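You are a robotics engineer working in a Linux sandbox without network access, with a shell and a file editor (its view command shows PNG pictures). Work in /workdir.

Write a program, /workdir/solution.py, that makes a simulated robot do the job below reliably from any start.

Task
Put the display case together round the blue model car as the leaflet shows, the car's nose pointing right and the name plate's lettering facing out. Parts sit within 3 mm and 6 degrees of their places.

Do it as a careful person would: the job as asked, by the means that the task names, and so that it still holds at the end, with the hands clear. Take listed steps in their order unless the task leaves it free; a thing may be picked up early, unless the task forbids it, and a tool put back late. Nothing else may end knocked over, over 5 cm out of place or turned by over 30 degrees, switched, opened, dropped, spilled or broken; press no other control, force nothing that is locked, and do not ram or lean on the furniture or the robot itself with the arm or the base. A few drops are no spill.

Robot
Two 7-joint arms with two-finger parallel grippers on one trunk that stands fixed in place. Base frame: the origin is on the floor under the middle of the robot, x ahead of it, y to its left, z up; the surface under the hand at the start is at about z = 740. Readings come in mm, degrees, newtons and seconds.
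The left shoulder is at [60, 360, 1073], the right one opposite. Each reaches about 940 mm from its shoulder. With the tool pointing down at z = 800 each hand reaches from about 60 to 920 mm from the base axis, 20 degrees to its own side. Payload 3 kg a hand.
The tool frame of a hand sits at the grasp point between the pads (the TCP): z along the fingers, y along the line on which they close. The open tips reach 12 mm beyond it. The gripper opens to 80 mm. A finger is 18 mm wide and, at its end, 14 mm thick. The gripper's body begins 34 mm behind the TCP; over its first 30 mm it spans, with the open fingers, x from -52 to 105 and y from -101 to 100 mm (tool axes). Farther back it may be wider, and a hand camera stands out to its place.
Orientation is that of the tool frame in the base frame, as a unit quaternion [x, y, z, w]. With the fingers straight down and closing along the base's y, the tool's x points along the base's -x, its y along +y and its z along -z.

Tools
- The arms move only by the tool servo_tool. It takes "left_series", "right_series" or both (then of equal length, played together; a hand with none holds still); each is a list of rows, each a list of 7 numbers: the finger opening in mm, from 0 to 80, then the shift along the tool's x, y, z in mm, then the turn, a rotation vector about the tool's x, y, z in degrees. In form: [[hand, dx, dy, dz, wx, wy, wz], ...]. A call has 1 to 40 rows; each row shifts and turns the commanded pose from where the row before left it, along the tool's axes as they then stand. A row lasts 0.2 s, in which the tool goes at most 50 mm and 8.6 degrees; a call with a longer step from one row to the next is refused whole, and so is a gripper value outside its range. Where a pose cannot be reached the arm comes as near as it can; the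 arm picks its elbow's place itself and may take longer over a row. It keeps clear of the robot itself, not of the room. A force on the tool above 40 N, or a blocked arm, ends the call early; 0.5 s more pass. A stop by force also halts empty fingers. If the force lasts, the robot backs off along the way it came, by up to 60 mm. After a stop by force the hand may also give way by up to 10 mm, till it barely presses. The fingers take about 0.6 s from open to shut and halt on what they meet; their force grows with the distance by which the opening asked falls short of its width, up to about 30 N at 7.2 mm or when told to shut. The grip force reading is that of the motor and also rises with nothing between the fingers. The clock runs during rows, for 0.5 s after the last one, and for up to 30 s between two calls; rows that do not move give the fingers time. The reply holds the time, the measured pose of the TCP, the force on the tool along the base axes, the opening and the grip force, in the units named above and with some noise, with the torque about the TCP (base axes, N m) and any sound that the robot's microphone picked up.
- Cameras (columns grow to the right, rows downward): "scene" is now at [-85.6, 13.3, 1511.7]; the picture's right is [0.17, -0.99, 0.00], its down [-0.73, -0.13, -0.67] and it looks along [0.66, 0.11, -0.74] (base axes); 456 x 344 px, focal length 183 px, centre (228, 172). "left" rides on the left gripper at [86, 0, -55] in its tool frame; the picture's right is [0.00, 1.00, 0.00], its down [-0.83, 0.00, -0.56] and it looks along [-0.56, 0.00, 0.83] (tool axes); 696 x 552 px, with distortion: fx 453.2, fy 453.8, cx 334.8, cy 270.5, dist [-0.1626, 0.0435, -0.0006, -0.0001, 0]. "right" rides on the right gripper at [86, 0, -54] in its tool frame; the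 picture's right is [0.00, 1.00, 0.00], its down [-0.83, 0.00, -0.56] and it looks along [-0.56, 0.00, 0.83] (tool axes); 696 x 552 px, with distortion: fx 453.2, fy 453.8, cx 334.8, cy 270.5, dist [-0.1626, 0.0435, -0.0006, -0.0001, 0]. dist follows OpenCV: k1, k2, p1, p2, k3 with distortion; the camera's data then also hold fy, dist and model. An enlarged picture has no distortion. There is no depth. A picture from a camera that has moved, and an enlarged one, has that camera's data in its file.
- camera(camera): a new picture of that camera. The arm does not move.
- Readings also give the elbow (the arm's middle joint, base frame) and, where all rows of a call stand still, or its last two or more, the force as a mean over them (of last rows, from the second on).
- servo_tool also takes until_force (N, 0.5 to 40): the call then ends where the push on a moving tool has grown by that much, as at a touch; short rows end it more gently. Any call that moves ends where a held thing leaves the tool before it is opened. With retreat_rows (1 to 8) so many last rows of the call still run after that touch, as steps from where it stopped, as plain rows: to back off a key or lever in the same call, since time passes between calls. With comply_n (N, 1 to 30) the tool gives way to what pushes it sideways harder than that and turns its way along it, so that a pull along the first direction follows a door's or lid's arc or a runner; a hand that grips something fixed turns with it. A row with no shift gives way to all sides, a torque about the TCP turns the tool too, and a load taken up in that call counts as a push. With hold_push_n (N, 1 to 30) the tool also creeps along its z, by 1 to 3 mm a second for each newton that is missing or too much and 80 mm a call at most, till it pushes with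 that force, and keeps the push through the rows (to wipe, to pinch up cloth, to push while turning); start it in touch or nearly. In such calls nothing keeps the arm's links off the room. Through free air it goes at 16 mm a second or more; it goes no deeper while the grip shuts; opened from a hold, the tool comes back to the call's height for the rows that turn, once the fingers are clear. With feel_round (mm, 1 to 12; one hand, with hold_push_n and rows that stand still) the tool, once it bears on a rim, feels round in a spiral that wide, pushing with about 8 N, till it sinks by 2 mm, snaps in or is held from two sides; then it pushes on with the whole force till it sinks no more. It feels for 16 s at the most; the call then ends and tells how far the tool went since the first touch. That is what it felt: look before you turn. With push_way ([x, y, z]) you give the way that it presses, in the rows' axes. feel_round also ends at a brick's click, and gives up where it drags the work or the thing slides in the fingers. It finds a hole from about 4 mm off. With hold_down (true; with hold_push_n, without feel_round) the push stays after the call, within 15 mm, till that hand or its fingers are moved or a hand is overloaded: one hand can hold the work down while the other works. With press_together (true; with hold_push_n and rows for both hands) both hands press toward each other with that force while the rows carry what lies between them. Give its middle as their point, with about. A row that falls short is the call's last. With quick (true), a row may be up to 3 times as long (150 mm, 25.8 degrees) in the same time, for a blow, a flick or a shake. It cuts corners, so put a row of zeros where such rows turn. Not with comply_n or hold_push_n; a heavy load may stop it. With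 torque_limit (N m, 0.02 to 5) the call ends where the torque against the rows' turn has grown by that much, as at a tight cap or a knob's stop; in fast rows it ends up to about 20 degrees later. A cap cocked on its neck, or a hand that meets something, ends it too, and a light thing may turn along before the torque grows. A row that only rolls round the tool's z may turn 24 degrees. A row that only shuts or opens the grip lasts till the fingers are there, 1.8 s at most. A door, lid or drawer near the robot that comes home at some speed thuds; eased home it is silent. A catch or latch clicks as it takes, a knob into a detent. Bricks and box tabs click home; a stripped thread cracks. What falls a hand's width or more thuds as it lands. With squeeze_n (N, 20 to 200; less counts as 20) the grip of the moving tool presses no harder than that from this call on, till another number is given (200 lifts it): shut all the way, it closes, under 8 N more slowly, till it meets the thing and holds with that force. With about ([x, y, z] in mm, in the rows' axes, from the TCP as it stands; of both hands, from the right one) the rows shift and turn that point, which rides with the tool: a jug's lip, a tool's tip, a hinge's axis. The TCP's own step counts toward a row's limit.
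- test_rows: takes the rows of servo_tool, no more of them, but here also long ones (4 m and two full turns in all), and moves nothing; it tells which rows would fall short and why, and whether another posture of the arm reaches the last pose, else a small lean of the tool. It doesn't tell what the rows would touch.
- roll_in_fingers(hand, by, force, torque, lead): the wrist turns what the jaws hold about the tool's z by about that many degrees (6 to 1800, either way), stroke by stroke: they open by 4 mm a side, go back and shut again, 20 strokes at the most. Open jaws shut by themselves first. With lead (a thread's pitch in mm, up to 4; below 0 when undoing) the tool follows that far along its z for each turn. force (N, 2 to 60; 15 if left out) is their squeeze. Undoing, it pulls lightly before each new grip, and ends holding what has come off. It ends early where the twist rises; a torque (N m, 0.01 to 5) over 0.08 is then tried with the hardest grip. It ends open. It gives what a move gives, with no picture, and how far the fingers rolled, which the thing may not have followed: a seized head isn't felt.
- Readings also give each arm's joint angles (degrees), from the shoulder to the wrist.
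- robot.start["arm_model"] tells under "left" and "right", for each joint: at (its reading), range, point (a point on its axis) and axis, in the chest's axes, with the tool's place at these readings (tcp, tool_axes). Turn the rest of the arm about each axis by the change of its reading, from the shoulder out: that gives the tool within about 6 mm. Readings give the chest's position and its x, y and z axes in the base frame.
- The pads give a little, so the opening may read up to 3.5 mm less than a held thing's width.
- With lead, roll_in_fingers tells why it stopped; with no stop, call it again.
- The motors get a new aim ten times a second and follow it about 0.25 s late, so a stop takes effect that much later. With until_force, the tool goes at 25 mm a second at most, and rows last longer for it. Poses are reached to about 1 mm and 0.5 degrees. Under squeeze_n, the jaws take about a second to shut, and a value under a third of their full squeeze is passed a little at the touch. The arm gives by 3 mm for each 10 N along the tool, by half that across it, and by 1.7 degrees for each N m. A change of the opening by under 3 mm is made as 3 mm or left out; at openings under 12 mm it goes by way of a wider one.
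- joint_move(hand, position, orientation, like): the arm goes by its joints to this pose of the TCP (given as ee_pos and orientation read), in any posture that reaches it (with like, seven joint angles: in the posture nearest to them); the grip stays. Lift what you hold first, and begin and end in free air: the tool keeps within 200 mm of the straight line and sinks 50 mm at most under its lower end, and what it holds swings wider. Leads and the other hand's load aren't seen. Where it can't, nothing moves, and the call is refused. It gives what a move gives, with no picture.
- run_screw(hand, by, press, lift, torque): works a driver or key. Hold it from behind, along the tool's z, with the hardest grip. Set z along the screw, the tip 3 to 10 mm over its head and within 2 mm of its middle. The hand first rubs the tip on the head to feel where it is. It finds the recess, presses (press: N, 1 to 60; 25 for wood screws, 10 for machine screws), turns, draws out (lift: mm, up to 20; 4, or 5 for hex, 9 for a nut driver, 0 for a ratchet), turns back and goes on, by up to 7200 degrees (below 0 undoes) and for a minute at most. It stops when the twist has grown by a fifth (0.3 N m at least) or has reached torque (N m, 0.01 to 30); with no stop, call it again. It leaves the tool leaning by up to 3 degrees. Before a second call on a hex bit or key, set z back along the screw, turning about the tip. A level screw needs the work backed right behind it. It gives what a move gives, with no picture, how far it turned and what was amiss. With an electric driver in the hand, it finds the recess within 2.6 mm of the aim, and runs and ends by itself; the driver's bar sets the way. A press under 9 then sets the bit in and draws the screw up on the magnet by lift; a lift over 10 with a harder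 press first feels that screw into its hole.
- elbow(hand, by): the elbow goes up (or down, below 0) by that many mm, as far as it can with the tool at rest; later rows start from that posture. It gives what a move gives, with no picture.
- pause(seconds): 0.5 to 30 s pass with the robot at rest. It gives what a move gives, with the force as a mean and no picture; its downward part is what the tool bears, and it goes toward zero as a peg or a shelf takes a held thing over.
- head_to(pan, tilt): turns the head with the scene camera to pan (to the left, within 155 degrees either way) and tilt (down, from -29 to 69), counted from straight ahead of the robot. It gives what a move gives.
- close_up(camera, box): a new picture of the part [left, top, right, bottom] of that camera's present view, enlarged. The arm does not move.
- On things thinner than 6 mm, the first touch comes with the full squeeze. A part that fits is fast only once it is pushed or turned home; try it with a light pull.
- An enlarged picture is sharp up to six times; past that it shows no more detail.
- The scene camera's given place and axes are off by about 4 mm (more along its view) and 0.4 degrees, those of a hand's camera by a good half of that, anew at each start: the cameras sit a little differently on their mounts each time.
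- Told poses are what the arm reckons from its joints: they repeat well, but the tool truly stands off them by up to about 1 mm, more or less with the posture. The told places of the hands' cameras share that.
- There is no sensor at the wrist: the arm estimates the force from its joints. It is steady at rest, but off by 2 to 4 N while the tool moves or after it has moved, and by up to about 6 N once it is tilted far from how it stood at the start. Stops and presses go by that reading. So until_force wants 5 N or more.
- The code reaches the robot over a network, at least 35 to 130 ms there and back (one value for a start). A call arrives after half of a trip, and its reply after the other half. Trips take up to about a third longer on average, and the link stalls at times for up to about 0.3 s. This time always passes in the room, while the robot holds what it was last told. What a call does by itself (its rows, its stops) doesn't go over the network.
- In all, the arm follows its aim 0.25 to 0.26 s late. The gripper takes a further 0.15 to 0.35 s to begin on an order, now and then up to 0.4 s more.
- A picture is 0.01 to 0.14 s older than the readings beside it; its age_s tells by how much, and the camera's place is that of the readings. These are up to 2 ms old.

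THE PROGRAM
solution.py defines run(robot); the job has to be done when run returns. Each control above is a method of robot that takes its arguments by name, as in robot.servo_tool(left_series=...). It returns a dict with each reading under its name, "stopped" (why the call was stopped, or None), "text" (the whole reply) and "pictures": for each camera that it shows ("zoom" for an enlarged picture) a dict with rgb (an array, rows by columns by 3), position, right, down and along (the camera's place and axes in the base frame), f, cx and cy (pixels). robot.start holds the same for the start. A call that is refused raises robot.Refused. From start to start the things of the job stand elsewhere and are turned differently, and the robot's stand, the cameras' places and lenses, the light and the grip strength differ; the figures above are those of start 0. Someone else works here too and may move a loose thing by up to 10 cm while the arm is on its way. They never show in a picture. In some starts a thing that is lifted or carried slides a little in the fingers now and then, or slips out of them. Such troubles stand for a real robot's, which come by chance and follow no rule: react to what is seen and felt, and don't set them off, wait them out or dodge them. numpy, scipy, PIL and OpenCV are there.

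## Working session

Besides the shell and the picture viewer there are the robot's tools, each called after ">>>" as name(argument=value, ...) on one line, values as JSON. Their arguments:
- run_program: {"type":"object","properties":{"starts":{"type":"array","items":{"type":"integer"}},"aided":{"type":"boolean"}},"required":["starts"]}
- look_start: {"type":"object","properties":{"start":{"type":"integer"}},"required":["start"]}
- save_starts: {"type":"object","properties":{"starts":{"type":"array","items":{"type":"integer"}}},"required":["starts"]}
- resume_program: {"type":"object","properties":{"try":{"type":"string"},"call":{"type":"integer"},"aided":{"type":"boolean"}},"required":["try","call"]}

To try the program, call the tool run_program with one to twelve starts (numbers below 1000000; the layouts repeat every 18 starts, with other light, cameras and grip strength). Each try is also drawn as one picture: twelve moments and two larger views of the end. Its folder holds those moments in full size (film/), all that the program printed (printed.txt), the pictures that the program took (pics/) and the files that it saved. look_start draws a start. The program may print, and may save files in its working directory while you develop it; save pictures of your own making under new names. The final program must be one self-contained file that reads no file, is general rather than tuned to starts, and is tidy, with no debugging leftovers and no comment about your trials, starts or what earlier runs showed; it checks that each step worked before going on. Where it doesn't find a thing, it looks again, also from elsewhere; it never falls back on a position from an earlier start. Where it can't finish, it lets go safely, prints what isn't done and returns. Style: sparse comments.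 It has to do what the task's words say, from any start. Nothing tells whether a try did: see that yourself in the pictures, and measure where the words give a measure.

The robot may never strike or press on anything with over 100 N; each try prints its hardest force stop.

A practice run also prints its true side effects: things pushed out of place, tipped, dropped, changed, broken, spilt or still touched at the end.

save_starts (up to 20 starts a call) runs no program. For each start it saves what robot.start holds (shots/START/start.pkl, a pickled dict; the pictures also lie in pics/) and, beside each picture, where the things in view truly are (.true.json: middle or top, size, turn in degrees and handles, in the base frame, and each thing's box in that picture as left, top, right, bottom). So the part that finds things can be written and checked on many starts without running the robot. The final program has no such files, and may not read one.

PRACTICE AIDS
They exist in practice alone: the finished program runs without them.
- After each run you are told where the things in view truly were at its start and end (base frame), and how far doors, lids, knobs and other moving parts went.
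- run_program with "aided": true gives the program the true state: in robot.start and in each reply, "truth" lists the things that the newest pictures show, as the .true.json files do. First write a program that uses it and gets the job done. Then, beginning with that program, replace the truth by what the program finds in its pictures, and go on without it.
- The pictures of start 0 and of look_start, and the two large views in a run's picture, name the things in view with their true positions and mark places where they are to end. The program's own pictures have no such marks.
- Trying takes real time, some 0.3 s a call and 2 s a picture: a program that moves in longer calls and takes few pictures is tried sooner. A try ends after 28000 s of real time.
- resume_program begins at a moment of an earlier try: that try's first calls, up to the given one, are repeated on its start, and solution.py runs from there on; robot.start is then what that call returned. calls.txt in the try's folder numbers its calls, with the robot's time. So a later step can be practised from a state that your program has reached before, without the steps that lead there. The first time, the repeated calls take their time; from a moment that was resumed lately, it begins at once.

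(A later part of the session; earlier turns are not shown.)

View /workdir/tmp/m.png

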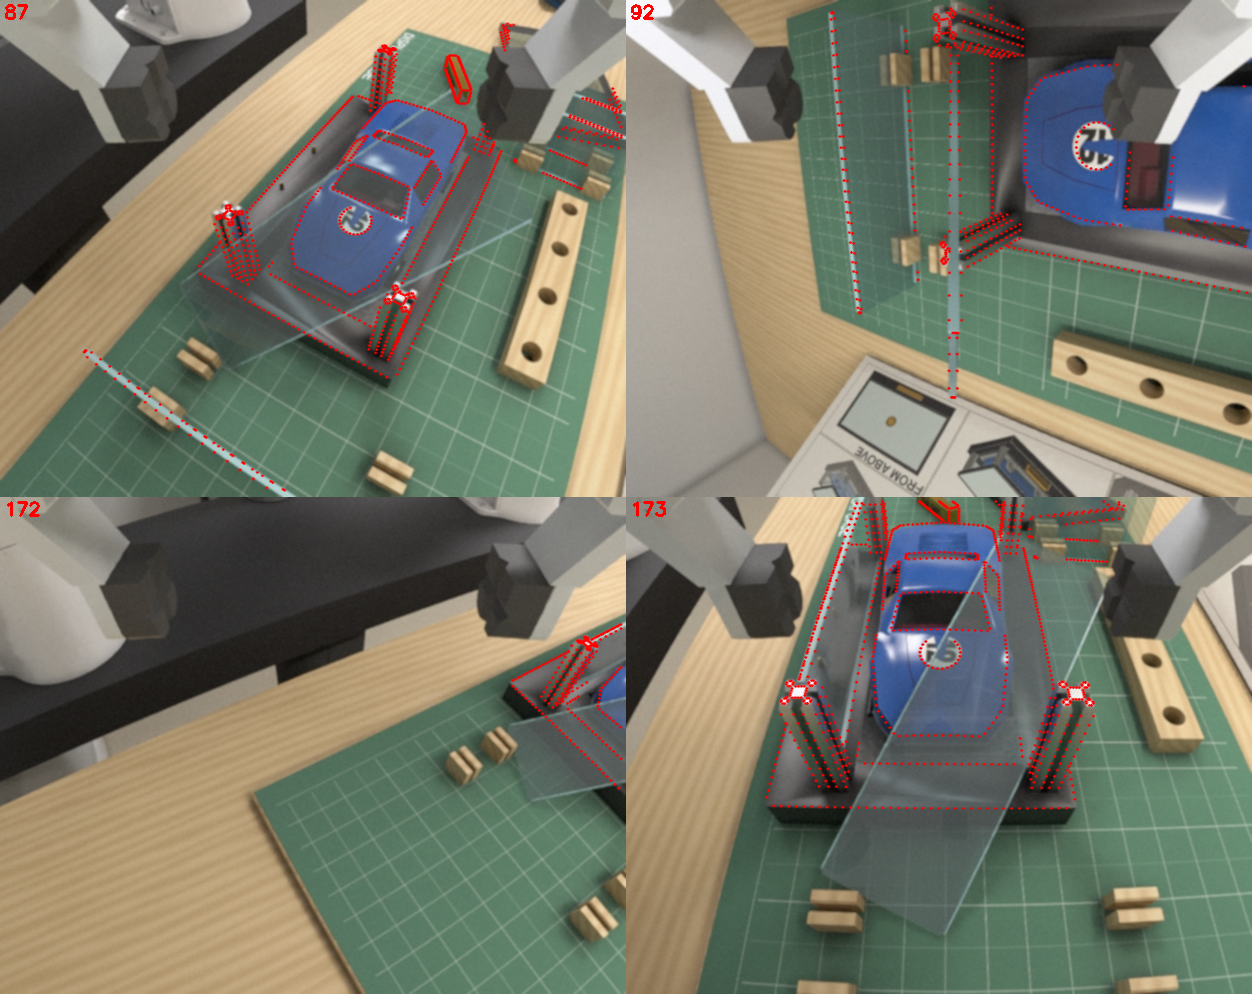

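```bash
cd /workdir; wc -l src/*.py; cat build.sh; cat drop.py
```

```text
   257 src/a_core.py
   256 src/b_shapes.py
   185 src/c_vision.py
   253 src/d_search.py
   237 src/e_cell.py
   169 src/f_find.py
   514 src/g_build.py
    70 src/z_dev.py
  1941 total
#!/bin/bash
# build.sh dev | final
cd /workdir
if [ "$1" = final ]; then cat src/[a-y]_*.py | grep -v '#D$' > solution.py; else cat src/[a-z]_*.py > solution.py; fi
python3 -m py_compile solution.py && wc -l solution.py


# dev: let go of each part once, some rows after it was gripped
_rng = np.random.default_rng(int(time.time() * 1000) % 100000)
_CHANCE = {POST: 0.4, CAR: 0.5, LONG_PANE: 0.8, SHORT_PANE: 0.8, LID: 0.5, PLATE: 0.5}
_play, _fuse, _bring = Arm.play, {}, Builder.bring


def _playing(self, rows, **options):
    part = self.load
    if part and part not in _fuse:
        _fuse[part] = int(_rng.uniform(9, 19)) if _rng.random() < _CHANCE[part.shape] else -1
    if part and _fuse[part] >= 0 and not options and not self.other.load:
        k = _fuse[part]
        _fuse[part] = k - len(rows) if k >= len(rows) else -1
        if k < len(rows):
            rows = [r if i < max(k - 2, 0) else [min(80, self.width + 8)] + r[1:] for i, r in enumerate(rows[:k + 2])]
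            _play(self, rows)
            self.call("pause", seconds=1)
            log("PRINT INJECT", part.name, k, self.pose[:3, 3])
            return "left the tool"
    return _play(self, rows, **options)


def _bringing(self, part, *a, **k):
    if getattr(part, "failed", False): return
    try:
        _bring(self, part, *a, **k)
    except Failure as e:
        print("FAILURE", e)
        part.failed = True
        if part.shape is POST or any(arm.load for arm in self.arms): raise


Arm.play, Builder.bring = _playing, _bringing
```

```bash
cd /workdir; cat src/g_build.py
```

```text
# ---------------------------------------------------------------- handling

Hold = collections.namedtuple("Hold", "cost arm grip place")
COST = operator.itemgetter(0)


class Builder(Scout):
    def effort(self, arm, part, place, grip):
        """How awkward it is for the arm to have this grip on the part at that place."""
        at = place @ grip.pose
        way = [at, at @ pose(z=-25), at @ pose(z=-55), raised(at, part.entry + 30)]
        if at[2, 2] > 0.05 or not all(self.allowed(arm, m) for m in way) or arm.strain(at_height(at, self.kit[2, 3] + 130)) > 0.99:
            return np.inf
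        # Only from in front of the lettering does the camera see the studs under the name plate.
        if part.shape is PLATE and self.misfit(part.at(place)) < 1 and (grip.pose @ arm.camera)[1, 3] > -60:
            return np.inf
        room = np.inf
        for m in way:
            room = min(room, self.room(arm, m, grip.opening, part))
            if room < 0.5:
                return np.inf
        return 12 * max(0, max(map(arm.strain, way)) - 0.85) + 4 / (room + 1) + abs(arm.wind(at) - 45 * arm.side) / 400

    def site(self, part, place, holding=True):
        """For an arm and the number of a grip, the easiest hold on the part at that place."""
        @functools.lru_cache(None)
        def hold(arm, number):
            grip = part.shape.grips[number]
            grip = grip._replace(pose=grip.pose @ pose(roll=grip.skew * holding))
            return min((Hold(self.effort(arm, part, place @ turn, grip), arm, grip, place @ turn)
                        for turn in part.shape.turns), key=COST)
        return hold

    def link(self, part, start, end):
        """The cheapest hold at the start that also serves at the end, or None."""
        best, least = None, np.inf
        for (number, grip), arm in itertools.product(enumerate(part.shape.grips), self.arms):
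            if grip.cost < least and grip.cost + start(arm, number).cost < least:
                cost = grip.cost + start(arm, number).cost + end(arm, number).cost
                if cost < least:
                    best, least = start(arm, number), cost
        return best

    def exchange(self, part, arm, grip, ends):
        """The other hand's best hold on the part in this hand, with the part's place in this tool's frame."""
        best = Hold(np.inf, arm.other, None, None)
        giver = [arm.body(np.eye(4), width) for width in (grip.width, grip.opening)]
        for (number, other), turn in itertools.product(enumerate(part.shape.grips), part.shape.turns):
            place = inv(grip.pose) @ turn
            at = place @ other.pose
            if other.cost < min(2.5, best.cost) and not other.skew and -0.8 < at[2, 2] < 0.3:
                gap = min(arm.body(at @ pose(z=-back), other.opening + 14).gap(hand) for back in (0, 30, 60) for hand in giver)
                if gap > 5:
                    onward = min(end(arm.other, number).cost + 5 * i for i, end in enumerate(ends))
                    best = min(best, Hold(other.cost + onward + 30 / gap + abs(at[2, 2]), arm.other, other, place), key=COST)
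        return best

    def spots(self, part):
        """Free places on the bench for setting the part down, the near and well turned first."""
        goal, found = self.goal(part), []
        if part.shape in RACKED:
            yield self.kit @ part.home
        places = grid((-160, -60, 0, 60), np.arange(-480, 481, 40), (0,))
        rests = part.shape.rests + [pose(roll=roll) for roll in (17, -17, 110, -110)]
        for rest in rests if part.shape is PLATE else rests[:1]:
            for (x, y, _), yaw in itertools.product(places, range(0, 360, 30)):
                place = self.kit @ pose(x, y, 0, yaw) @ rest
                turn = min(np.degrees(np.arccos(np.clip((np.trace((place @ t)[:3, :3].T @ goal[:3, :3]) - 1) / 2, -1, 1)))
                           for t in part.shape.turns[:4])
                found.append((np.linalg.norm(place[:2, 3] - part.pose[:2, 3]) + 2 * turn, place))
        for _, place in sorted(found, key=COST):
            rim = apply(place, part.shape.corners)
            rim += 8 * unit((rim - place[:3, 3]) * (1, 1, 0))
            floor = self.floor(rim)
            place = raised(place, floor[0] - part.at(place).heights()[0])
            lifted = part.at(raised(place, 3))
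            if (np.ptp(floor) == 0 and floor[0] < self.kit[2, 3] and apply(inv(self.kit), rim)[:, 0].min() > -205
                    and self.plinth.gap(lifted) > 25 and all(lifted.gap(t) > 18 for t in self.things(part) if t is not self.bench)):
                yield place

    def stopover(self, part, reachable, onward):
        """A spot in reach from which the part can go on, else one where it has not been yet, else None."""
        fresh = []
        for spot in itertools.islice(filter(reachable, itertools.islice(self.spots(part), 2000)), 150):
            if onward(self.settled(part, spot)):
                return spot
            if all(np.any(np.array(apart(spot, place)) > (70, 50)) for place in part.tried + [part.pose]):
                fresh.append(spot)
        return fresh[0] if fresh else None

    def ends(self, part):
        return [self.site(part, self.goal(part)), self.site(part, self.kit @ part.home)]

    def plan(self, part, goal, onward):
        """A hold on the part that serves at the goal, else for a hand-over or at a spot from which it can go on."""
        start = self.site(part, part.pose, False)
        hold = goal is not None and self.link(part, start, self.site(part, goal))
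        if hold:
            return hold, goal
        if not self.link(part, start, start):
            return None
        if goal is not None and part.shape in RACKED:
            ends = self.ends(part)
            hold = self.link(part, start, lambda arm, number: self.exchange(part, arm, part.shape.grips[number], ends))
            if hold:
                return hold, goal
        spot = self.stopover(part, lambda spot: self.link(part, start, self.site(part, spot)), onward)
        return None if spot is None else (self.link(part, start, self.site(part, spot)), spot)

    def seize(self, part, hold, play, tilt):
        """Takes the hand in from behind the grip, looking twice on the way, and shuts it.

        Returns the part's pose in the tool's frame.
        """
        arm, grip, place, views = hold.arm, hold.grip, hold.place, []
        model = part.at(place) if arm.other.load else part.model(place)
        for back, sigma in ((24, (play, play, play / 2 + 0.7, tilt, tilt, play / 2)), (0, (1, 1, 1, min(tilt, 1.5), min(tilt, 1.5), 1))):
            views.append(self.look(arm) if views else self.anchored(arm))
            fit = locate(model.at(place), views, sigma, pose(*place[:3, 3]), slack=0.3)
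            log("pick", part.name, arm.name, fit.count, fit.matches, fit.x[:6])  #D
            if fit.matches[-1] >= 0.42 and np.all(np.array(apart(fit.pose, hold.place)) < (5 + play, 7 + tilt)):
                place = fit.pose
            elif model.shape is part.shape:
                self.go(arm, arm.aim @ pose(z=-40))
                raise Trouble(f"the {part.name} is not where it was")
            arm.grip = min(80, grip.opening + 14 * bool(back))
            target = place @ grip.pose @ pose(z=-back)
            if back:
                self.go(arm, target, step=15)
        near = target @ pose(z=-20)
        if self.go(arm, near, near, near, target @ pose(z=grip.sink), step=2 if grip.sink else 4, until_force=8):
            log("touch", untwist(inv(target) @ arm.pose))  #D
            if apply(inv(target), arm.pose[:3, 3])[2] < (-6 if part.shape is CAR else -4):
                self.go(arm, arm.aim @ pose(z=-50), step=15)
                for other in self.parts:
                    if other.shape in (CAR, LID, PLATE) and not other.seated and other is not arm.other.load:
                        other.lose()
                raise Trouble(f"the fingers met something at the {part.name}")
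            self.go(arm, raised(arm.pose, -1 if grip.sink else 0.7))
        arm.jaws(grip.width - 9 if grip.sink else 0)
        log("grip", arm.width, untwist(inv(target) @ arm.pose))  #D
        if abs(arm.width + 0.7 - grip.width) > (1.6 if grip.width < 6 else 4.5):
            self.let_go(arm, grip.opening)
            raise Trouble(f"the grip on the {part.name} failed")
        x, _, z = apply(inv(target), arm.pose[:3, 3])
        return inv(grip.pose @ pose(x, 0, z + abs(grip.skew) / 4, roll=grip.skew))

    @staticmethod
    def take(part, hold, held):
        arm = hold.arm
        arm.load, arm.held, arm.hold, arm.hold_width = part, held, hold.grip, arm.width
        part.seated = False

    def pick(self, part, hold, destination):
        arm, grip = hold.arm, hold.grip
        log("plan", part.name, arm.name, hold.cost, grip.cost, arm.split(hold.place @ grip.pose), untwist(inv(grip.pose) @ DOWN))  #D
        part.pose, arm.grip = hold.place, 80.0
        racked = abs(part.pose[2, 2]) > 0.99 and part.gap(self.holders) < -2
        pictures = self.overlook(arm, part.pose, destination)
        self.travel(arm, part.pose @ grip.pose @ pose(45 * (racked and part.shape is LONG_PANE), 0, -60))
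        try:
            self.take(part, hold, self.seize(part, hold, 1.5 if racked else 3, 0.3 if abs(part.pose[2, :3]).max() > 0.9999 else 1.5))
        except Trouble:
            self.barred += [(arm, part.pose @ grip.pose)] * (grip.cost > 1.5)
            part.lose()
            raise
        part.tried.append(hold.place)
        part.before, part.doubts = pictures, int(part.shape in RACKED and not racked)
        self.go(arm, raised(arm.aim, 30 + part.entry * (self.misfit(part) < 8)), step=10)

    def meetings(self, arm, at):
        """Places in the air for this tool, with the other at the given pose in its frame; the easiest first."""
        z, y = -unit(at[:3, 2] + (0, 0, 1)), arm.side * unit(at[:3, 2] - (0, 0, 1))
        frame = pose(*at[:3, 3] / 2)
        frame[:3, :3] = np.transpose([np.cross(y, z), y, z])
        options = []
        for x, yaw, pitch, roll in itertools.product((440, 520, 600), (0, -30, 30), (0, -20, 20), (0, -20, 20)):
            place = pose(x, 0, self.kit[2, 3] + 200, yaw, pitch, roll) @ inv(frame)
            pairs = (arm, place), (arm.other, place @ at), (arm.other, place @ at @ pose(z=-120))
            if all(self.allowed(a, m) and m[2, 2] < -0.2 for a, m in pairs) and self.room(arm, place) > 30:
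                strain, bend = max(a.strain(m) for a, m in pairs), min(a.bend(m) for a, m in pairs)
                options.append((strain + max(0, 45 - bend) / 100 + (abs(yaw) + abs(pitch) + abs(roll)) / 300, place))
        return [place for _, place in sorted(options, key=COST)]

    def hand_over(self, arm, hold):
        """Passes the held part to the other hand in the air."""
        part, taker, at = arm.load, hold.arm, hold.place @ hold.grip.pose
        self.park(taker)
        for place in self.meetings(arm, at)[:8]:
            self.travel(arm, place)
            way = [place @ at @ pose(z=-back) for back in (120, 60, 0)]
            log("meeting", arm.name, arm.split(place), taker.split(way[-1]), arm.joints, taker.body(way[-1]).gap(arm.body()))  #D
            taker.grip = hold.grip.opening + 14
            if taker.reaches(self.route(taker, way[0]) + way[1:]):
                break
            self.barred.append((arm, place))
        else:
            raise Trouble(f"the hands could not meet to pass the {part.name}")
        self.anchored(arm)
        self.travel(taker, way[0])
        self.go(taker, way[1], step=15)
        try:
            held = self.seize(part, hold._replace(place=arm.pose @ hold.place), 4, 3)
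        except Trouble:
            self.barred.append((arm, place))
            self.go(taker, way[0], step=15)
            raise
        arm.load = None
        self.take(part, hold, held)
        self.let_go(arm, arm.hold.opening)
        self.go(arm, arm.aim @ pose(z=-60))
        self.park(arm)

    def escape(self, part, feasible):
        """The shortest way for the part to slide to where a grip fits.

        It is a list of motions, each with the part's pose after it; the first steps have to be feasible.
        """
        others = [thing for thing in self.things(part) if thing is not self.bench]
        tight = np.minimum([part.gap(thing) for thing in others], 0) - 2
        moves = [(x, y, 0) for x in (-1, 0, 1) for y in (-1, 0, 1) if x or y] + [(0, 0, 1), (0, 0, -1)]
        queue, seen, tested = [(0.0, (0, 0, 0), 0, np.inf, [])], set(), [part.pose]
        while queue and len(seen) < 8000:
            cost, cell, _, ground, way = heapq.heappop(queue)
            if cell in seen:
                continue
            seen.add(cell)
            motion = pose(*part.pose[:3, 3] + np.multiply(cell, (12, 12, 0)), 15 * cell[2]) @ pose(*-part.pose[:3, 3])
            end = part.at(self.settled(part, motion @ part.pose))
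            floor, x = self.floor(end.points()), apply(inv(self.kit), end.points())[:, 0]
            free = min(end.at(raised(end.pose, 4)).gap(thing) for thing in others)
            if free > 1 and floor.max() <= ground and end.pose[2, 3] < part.pose[2, 3] + 6:
                ground = floor.max()
            else:
                end.pose = motion @ part.pose
                if ground < np.inf or np.any([end.gap(thing) for thing in others] < tight):
                    continue
            way = way + [(motion, end.pose)]
            if way[1:] and (x.min() < -212 or len(way) < 5 and not feasible(way)):
                continue
            if (free > 12 and not np.ptp(floor) or ground == np.inf) and all(max(apart(end.pose, place)) > 25 for place in tested):
                site = self.site(part, end.pose, False)
                if self.link(part, site, site):
                    return way
                tested.append(end.pose)
            toll = 1 + (free < 4) + (x.mean() > 170)
            for move in moves:
                length = np.linalg.norm(np.multiply(move, (1, 1, 1.5)))
                heapq.heappush(queue, (cost + toll * length, tuple(np.add(cell, move).tolist()), len(seen), ground, way))
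        raise Failure(f"no way to take hold of the {part.name}")

    def presses(self, part):
        """Hands and poses in which the shut fingertips bear on the top of the part."""
        half = part.shape.boxes[0, 3:]
        tilts = [np.zeros(3)] + [apply(pose(yaw=yaw), (tilt, 0, 0)) for tilt in (15, 30) for yaw in range(0, 360, 45)]
        for tilt, share, yaw, arm in itertools.product(tilts, (0, 0.6, -0.6), range(0, 360, 30), self.arms):
            above = apply(part.pose, share * half * (half == half.max())) + (0, 0, 200)
            spot = above - (0, 0, min(part.pierced(above, np.array([0, 0, -1.0]), part.shape.boxes), 200))
            place = twist(np.r_[spot, tilt]) @ tool(yaw=yaw)
            place = place @ pose(*np.clip(place[2, :3] * 10, -1, 1) * (8, 13, 12))
            if self.allowed(arm, raised(place, 60)) and self.room(arm, place, 0, part) > 1:
                yield arm, place

    def nudge(self, part):
        """Draws a part that no grip fits toward the open with the shut fingertips."""
        def steps(press, way):
            arm, place = press
            places = (raised(motion @ place, min(0, end[2, 3] - part.pose[2, 3])) for motion, end in way)
            return len(list(itertools.takewhile(lambda m: self.allowed(arm, m) and self.room(arm, m, 0, part) > 1, places)))

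        presses = list(self.presses(part))
        slide = self.escape(part, lambda way: any(steps(press, way) == len(way) for press in presses))
        arm, place = max(presses, key=lambda press: steps(press, slide))
        slide = slide[:steps((arm, place), slide)]
        way, end = [motion @ place for motion, _ in slide], slide[-1][1]
        log("nudge", part.name, arm.name, arm.split(way[0]), arm.split(way[-1]))  #D
        arm.grip = 80.0
        if sum(self.in_picture(earlier, end) for earlier in part.before) < 3:
            part.before += self.overlook(arm, end, part.pose)
        arm.jaws(0)
        self.travel(arm, raised(place, 35))
        if self.go(arm, raised(place, -10), step=3, until_force=6):
            way = [at_height(m, arm.aim[2, 3]) for m in way[1:]]
            arm.play(arm.rows(way, 4.5, 3), hold_push_n=6, push_way=(-arm.aim[2, :3]).tolist())
            arm.aim = arm.pose
        log("nudged", untwist(inv(way[-1]) @ arm.pose), arm.force)  #D
        self.go(arm, raised(arm.aim, 50), step=15)
        arm.jaws(80)
        part.pose = end
        part.lose()

    def let_go(self, arm, opening):
        arm.load = None
        arm.jaws(opening)
        self.go(arm, arm.aim @ pose(z=-50), step=15)

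    def in_hand(self, arm, views):
        """Fits the held part as it was gripped and, if that is poor, as it may have sunk or swung since."""
        part, fall = arm.load, -arm.pose[2, :3] * (1, 0, 1)
        sway, along = (0.3, 1 + bool(part.doubts) + (part.misses > 1)) if arm.hold.width < 6 else (1, 1.2)

        def fitted(sunk, swung, slack):
            def held(x):
                return twist(np.r_[x[:3] + (sunk + x[9]) * fall, x[3:6]]) @ pose(pitch=swung) @ arm.held

            def vary(x):
                place = arm.pose @ held(x)
                return [inv(view.pose) @ shifted(place, x[6:9] * (view is not views[0])) for view in views]

            fit = Fit([(view, part) for view in views], vary,
                      np.r_[along, 0.5, 1.2, sway, slack, sway, views[0].doubt, 2 * slack], 10)
            fit.held, fit.score = held(fit.x), fit.match - 0.03 * bool(sunk or swung) - (abs(sunk) + abs(swung)) / 1000
            return fit

        fit = max([fitted(0, 0, 1)] + [fitted(sunk, 0, 1.5) for sunk in (-4, 4, 8, 12, 16, 20)], key=lambda fit: fit.score)
        if fit.least < 0.6 or part.doubts or part.shape is PLATE:
            tries = itertools.product((0, 7, 14), (7, -7, 14, -14, 21, -21, 28, -28))
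            fit = max([fit] + [fitted(sunk, swung, 2) for sunk, swung in tries], key=lambda fit: fit.score)
        return fit

    def inspect(self, arm, helper):
        """Measures how the part sits in the fingers and tells whether that is as it was thought."""
        part = arm.load
        views = [self.anchored(arm)]
        if helper:
            ends = apply(part.pose, np.outer((-1, 1), (part.shape.boxes[0, 3], 0, 0))) - (0, 0, 45)
            views.append(self.anchored(helper, ends if part.shape in PANES else ()))
            views += views[1].details
        fit = self.in_hand(arm, views)
        change = max(apart(fit.held, arm.held))
        log("inspect", part.name, fit.count, fit.matches, untwist(fit.held @ inv(arm.held)), fit.x[6:9], "SLID" if change > 2.5 else "")  #D
        if fit.match < 0.45 or change > 2.5 and not helper and not part.doubts:
            part.doubts += 1
            return False
        arm.correct(pose(*fit.x[6:9]))
        arm.held = fit.held
        part.pose = arm.pose @ arm.held
        return change < 2.5

    def observer(self, arm):
        """Brings the other hand to where its camera sees the held part, if there is room for it."""
        try:
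            return self.visit(arm.load.points(), max(230, 2.4 * arm.load.shape.radius), [arm.other], part=arm.load)
        except Trouble as trouble:
            print(trouble)
            return None

    def way_in(self, arm, place):
        """The best of the like-looking turns of the held part at that place, or None if the hand cannot get there."""
        part, grip = arm.load, arm.hold._replace(pose=inv(arm.held))
        cost, place = min(((self.effort(arm, part, place @ turn, grip), place @ turn) for turn in part.shape.turns),
                          key=COST)
        return place if cost < np.inf else None

    def deliver(self, arm, goal, onward):
        """Takes the held part to the goal, else to a spot from which it can go on, else to any spot."""
        if goal is not None and self.way_in(arm, goal) is not None:
            return self.put(arm, self.way_in(arm, goal), True)
        if goal is not None and arm.load.shape in RACKED:
            home, grip = self.way_in(arm, self.kit @ arm.load.home), arm.hold._replace(pose=inv(arm.held))
            hold = self.exchange(arm.load, arm, grip, self.ends(arm.load))
            if hold.grip and (home is None or grip.cost > 2.5):
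                return self.hand_over(arm, hold)
        spot = self.stopover(arm.load, lambda spot: self.way_in(arm, spot) is not None, onward)
        if spot is None:
            raise Failure(f"the {arm.load.name} cannot be set down as it is held")
        return self.put(arm, self.way_in(arm, spot), False)

    def put(self, arm, place, final):
        part, helper = arm.load, None
        entry = part.entry if final else 18 if part.shape in RACKED else 4
        self.travel(arm, raised(place, entry + 30) @ inv(arm.held))
        for height in (30, 14, 14, 14):
            if not helper and (part.doubts or final and (part.shape is not POST or arm.hold.cost > 0.6)):
                helper = part.shape is not PLATE and self.observer(arm)
            steady = self.inspect(arm, helper)
            if steady and (height < 30 or part.shape is not POST):
                break
            self.go(arm, raised(place, entry + 14) @ inv(arm.held), step=5, turn=3, until_force=10)
        aside = apply(pose(yaw=137 * part.misses), (1.5 * (part.misses > 1), 0, 0))
        hover = raised(shifted(place, aside), entry + 5)
        self.go(arm, hover @ inv(arm.held), step=5, turn=3, until_force=10)
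        for _ in range(3):
            off = apply(part.pose, part.shape.corners) - apply(hover, part.shape.corners)
            log("hover", np.abs(off).max(0))  #D
            if abs(off[:, :2]).max() < 0.7 or off[:, 2].min() > 3:
                break
            self.go(arm, hover @ inv(arm.held), step=5, turn=3, until_force=10)
        touched = self.go(arm, raised(hover, -entry - 12) @ inv(arm.held), step=3, until_force=8)
        short = part.pose[2, 3] - place[2, 3]
        log("down", touched, short, untwist(inv(place) @ part.pose), arm.force)  #D
        if short > (3 if final else 6) or not touched:
            part.doubts += 1
            part.misses += 1
            self.go(arm, raised(arm.aim, entry + 30 - short), step=8)
            raise Trouble(f"the {part.name} did not go home")
        self.let_go(arm, arm.hold.opening)
        arm.jaws(80)
        part.pose, part.doubts, part.misses = place if final or part.shape in RACKED else self.settled(part, place), 0, 0
        self.check(part, arm)

    def check(self, part, arm):
        """Sees whether a part stands where it was put; where in doubt, also from elsewhere."""
        views = [self.anchored(arm)]
        while True:
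            fit = locate(part, views[-2:], (2, 2, 1.5, 1.5, 1.5, 1.5), pose(*part.pose[:3, 3]))
            log("check", fit.count, fit.match, fit.x[:6], self.misfit(part.at(fit.pose)))  #D
            if fit.count > 20 and fit.match > 0.45 and max(np.divide(apart(fit.pose, part.pose), (1, 2))) < 2.2:
                part.seated = self.misfit(part) < 1
                part.pose = part.pose if part.seated else fit.pose
                return
            if len(views) > 2:
                return part.lose()
            arm = self.visit(part.points(), max(190, 2 * part.shape.radius), unlike=views, part=part)
            views.append(self.anchored(arm))

    def bring(self, part, ready=None, patient=False):
        """Gets the part into its place or, if ready is given, to any spot that passes that test.

        If patient, it is left lying where no grip fits.
        """
        onward = ready or (lambda spot: self.link(part, self.site(part, spot, False), self.site(part, self.goal(part))))
        troubles, self.barred = collections.Counter(), []
        for _ in range(30):
            goal = None if ready else self.goal(part)
            try:
                arm = next((arm for arm in self.arms if arm.load is part), None)
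                if part.pose is None:
                    self.find(part)
                    part.seated = self.misfit(part) < 2.5
                elif arm:
                    self.deliver(arm, goal, onward)
                elif ready(part.pose) if ready else part.seated:
                    return
                else:
                    plan = self.plan(part, goal, onward)
                    if plan:
                        self.pick(part, *plan)
                    elif patient:
                        return
                    else:
                        troubles["nudged"] += 0.5
                        self.nudge(part)
            except Trouble as trouble:
                print(trouble)
                troubles[str(trouble)] += 1
                if max(troubles.values()) > 5:
                    break
        raise Failure(f"the {part.name} could not be brought to its place")

    def handy(self, plate, place):
        """Whether a hand will still get at the name plate there when the case is built."""
        built = copy.copy(self)
        built.parts = [part.at(self.goal(part)) for part in self.parts if part is not plate]
        return built.link(plate, built.site(plate, place), built.site(plate, self.goal(plate)))

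    def assemble(self):
        self.survey()
        for part in self.parts:
            self.bring(part, lambda place: True)
        plate = self.parts[-1]
        self.bring(plate, functools.partial(self.handy, plate))
        for _, twins in itertools.groupby(self.parts, operator.attrgetter("shape")):
            for patient, part in itertools.product((True, False), list(twins)):
                self.bring(part, patient=patient)

    def withdraw(self):
        """Sets down whatever is still held and takes the hands away."""
        for arm in sorted(self.arms, key=lambda arm: not arm.load):
            for attempt in range(7):
                try:
                    if arm.load and attempt < 4:
                        self.deliver(arm, None, lambda spot: True)
                    elif arm.load:
                        self.lower(arm)
                    self.park(arm)
                    break
                except (Trouble, Failure) as reason:
                    print(reason)

    def lower(self, arm):
        """Lowers the held part over a clear piece of the board till it touches, and lets go."""
        over = at_height(shifted(arm.aim, apply(self.kit, (20, 250 * arm.side, 0)) - arm.load.pose[:3, 3]), arm.aim[2, 3])
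        self.travel(arm, at_height(over, self.kit[2, 3] + 180))
        self.go(arm, at_height(over, self.kit[2, 3] + BOARD), step=4, until_force=8)
        part = arm.load
        self.let_go(arm, arm.hold.opening)
        part.lose()


def kit_parts():
    """The parts in the order of the leaflet."""
    posts = [Part("corner post", POST, pose(x, y, 25.5), 18, pose(158, home, 21.5))
             for x, y, home in ((64, 110, 90), (-44, 110, 40), (64, -110, -60), (-44, -110, -10))]
    car = Part("car", CAR, pose(10, -0.6, 24, -90), 7, pose(40, -340))
    long_panes = [Part("long pane", LONG_PANE, pose(x, 0, 34, 90), 69, pose(33, y, 12)) for x, y in ((64, -175), (-44, -215))]
    short_panes = [Part("short pane", SHORT_PANE, pose(10, y, 34), 69, pose(145, home, 12)) for y, home in ((-110, 145), (110, 185))]
    lid = Part("lid", LID, pose(10, 0, 77.5, 90), 9, pose(30, 330))
    plate = Part("name plate", PLATE, pose(-68, 0, 9, -90), 8, pose(-30, 190))
    return posts + [car] + long_panes + short_panes + [lid, plate]


def run(robot):
    builder = Builder(robot, kit_parts())
    try:
        builder.assemble()
    except (Trouble, Failure) as reason:
        print("Stopped:", reason)
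    if builder.kit is not None:
        builder.withdraw()
    left = [part.name for part in builder.parts if not part.seated]
    print("Not done: " + ", ".join(left) if left else "The display case is complete.")
```

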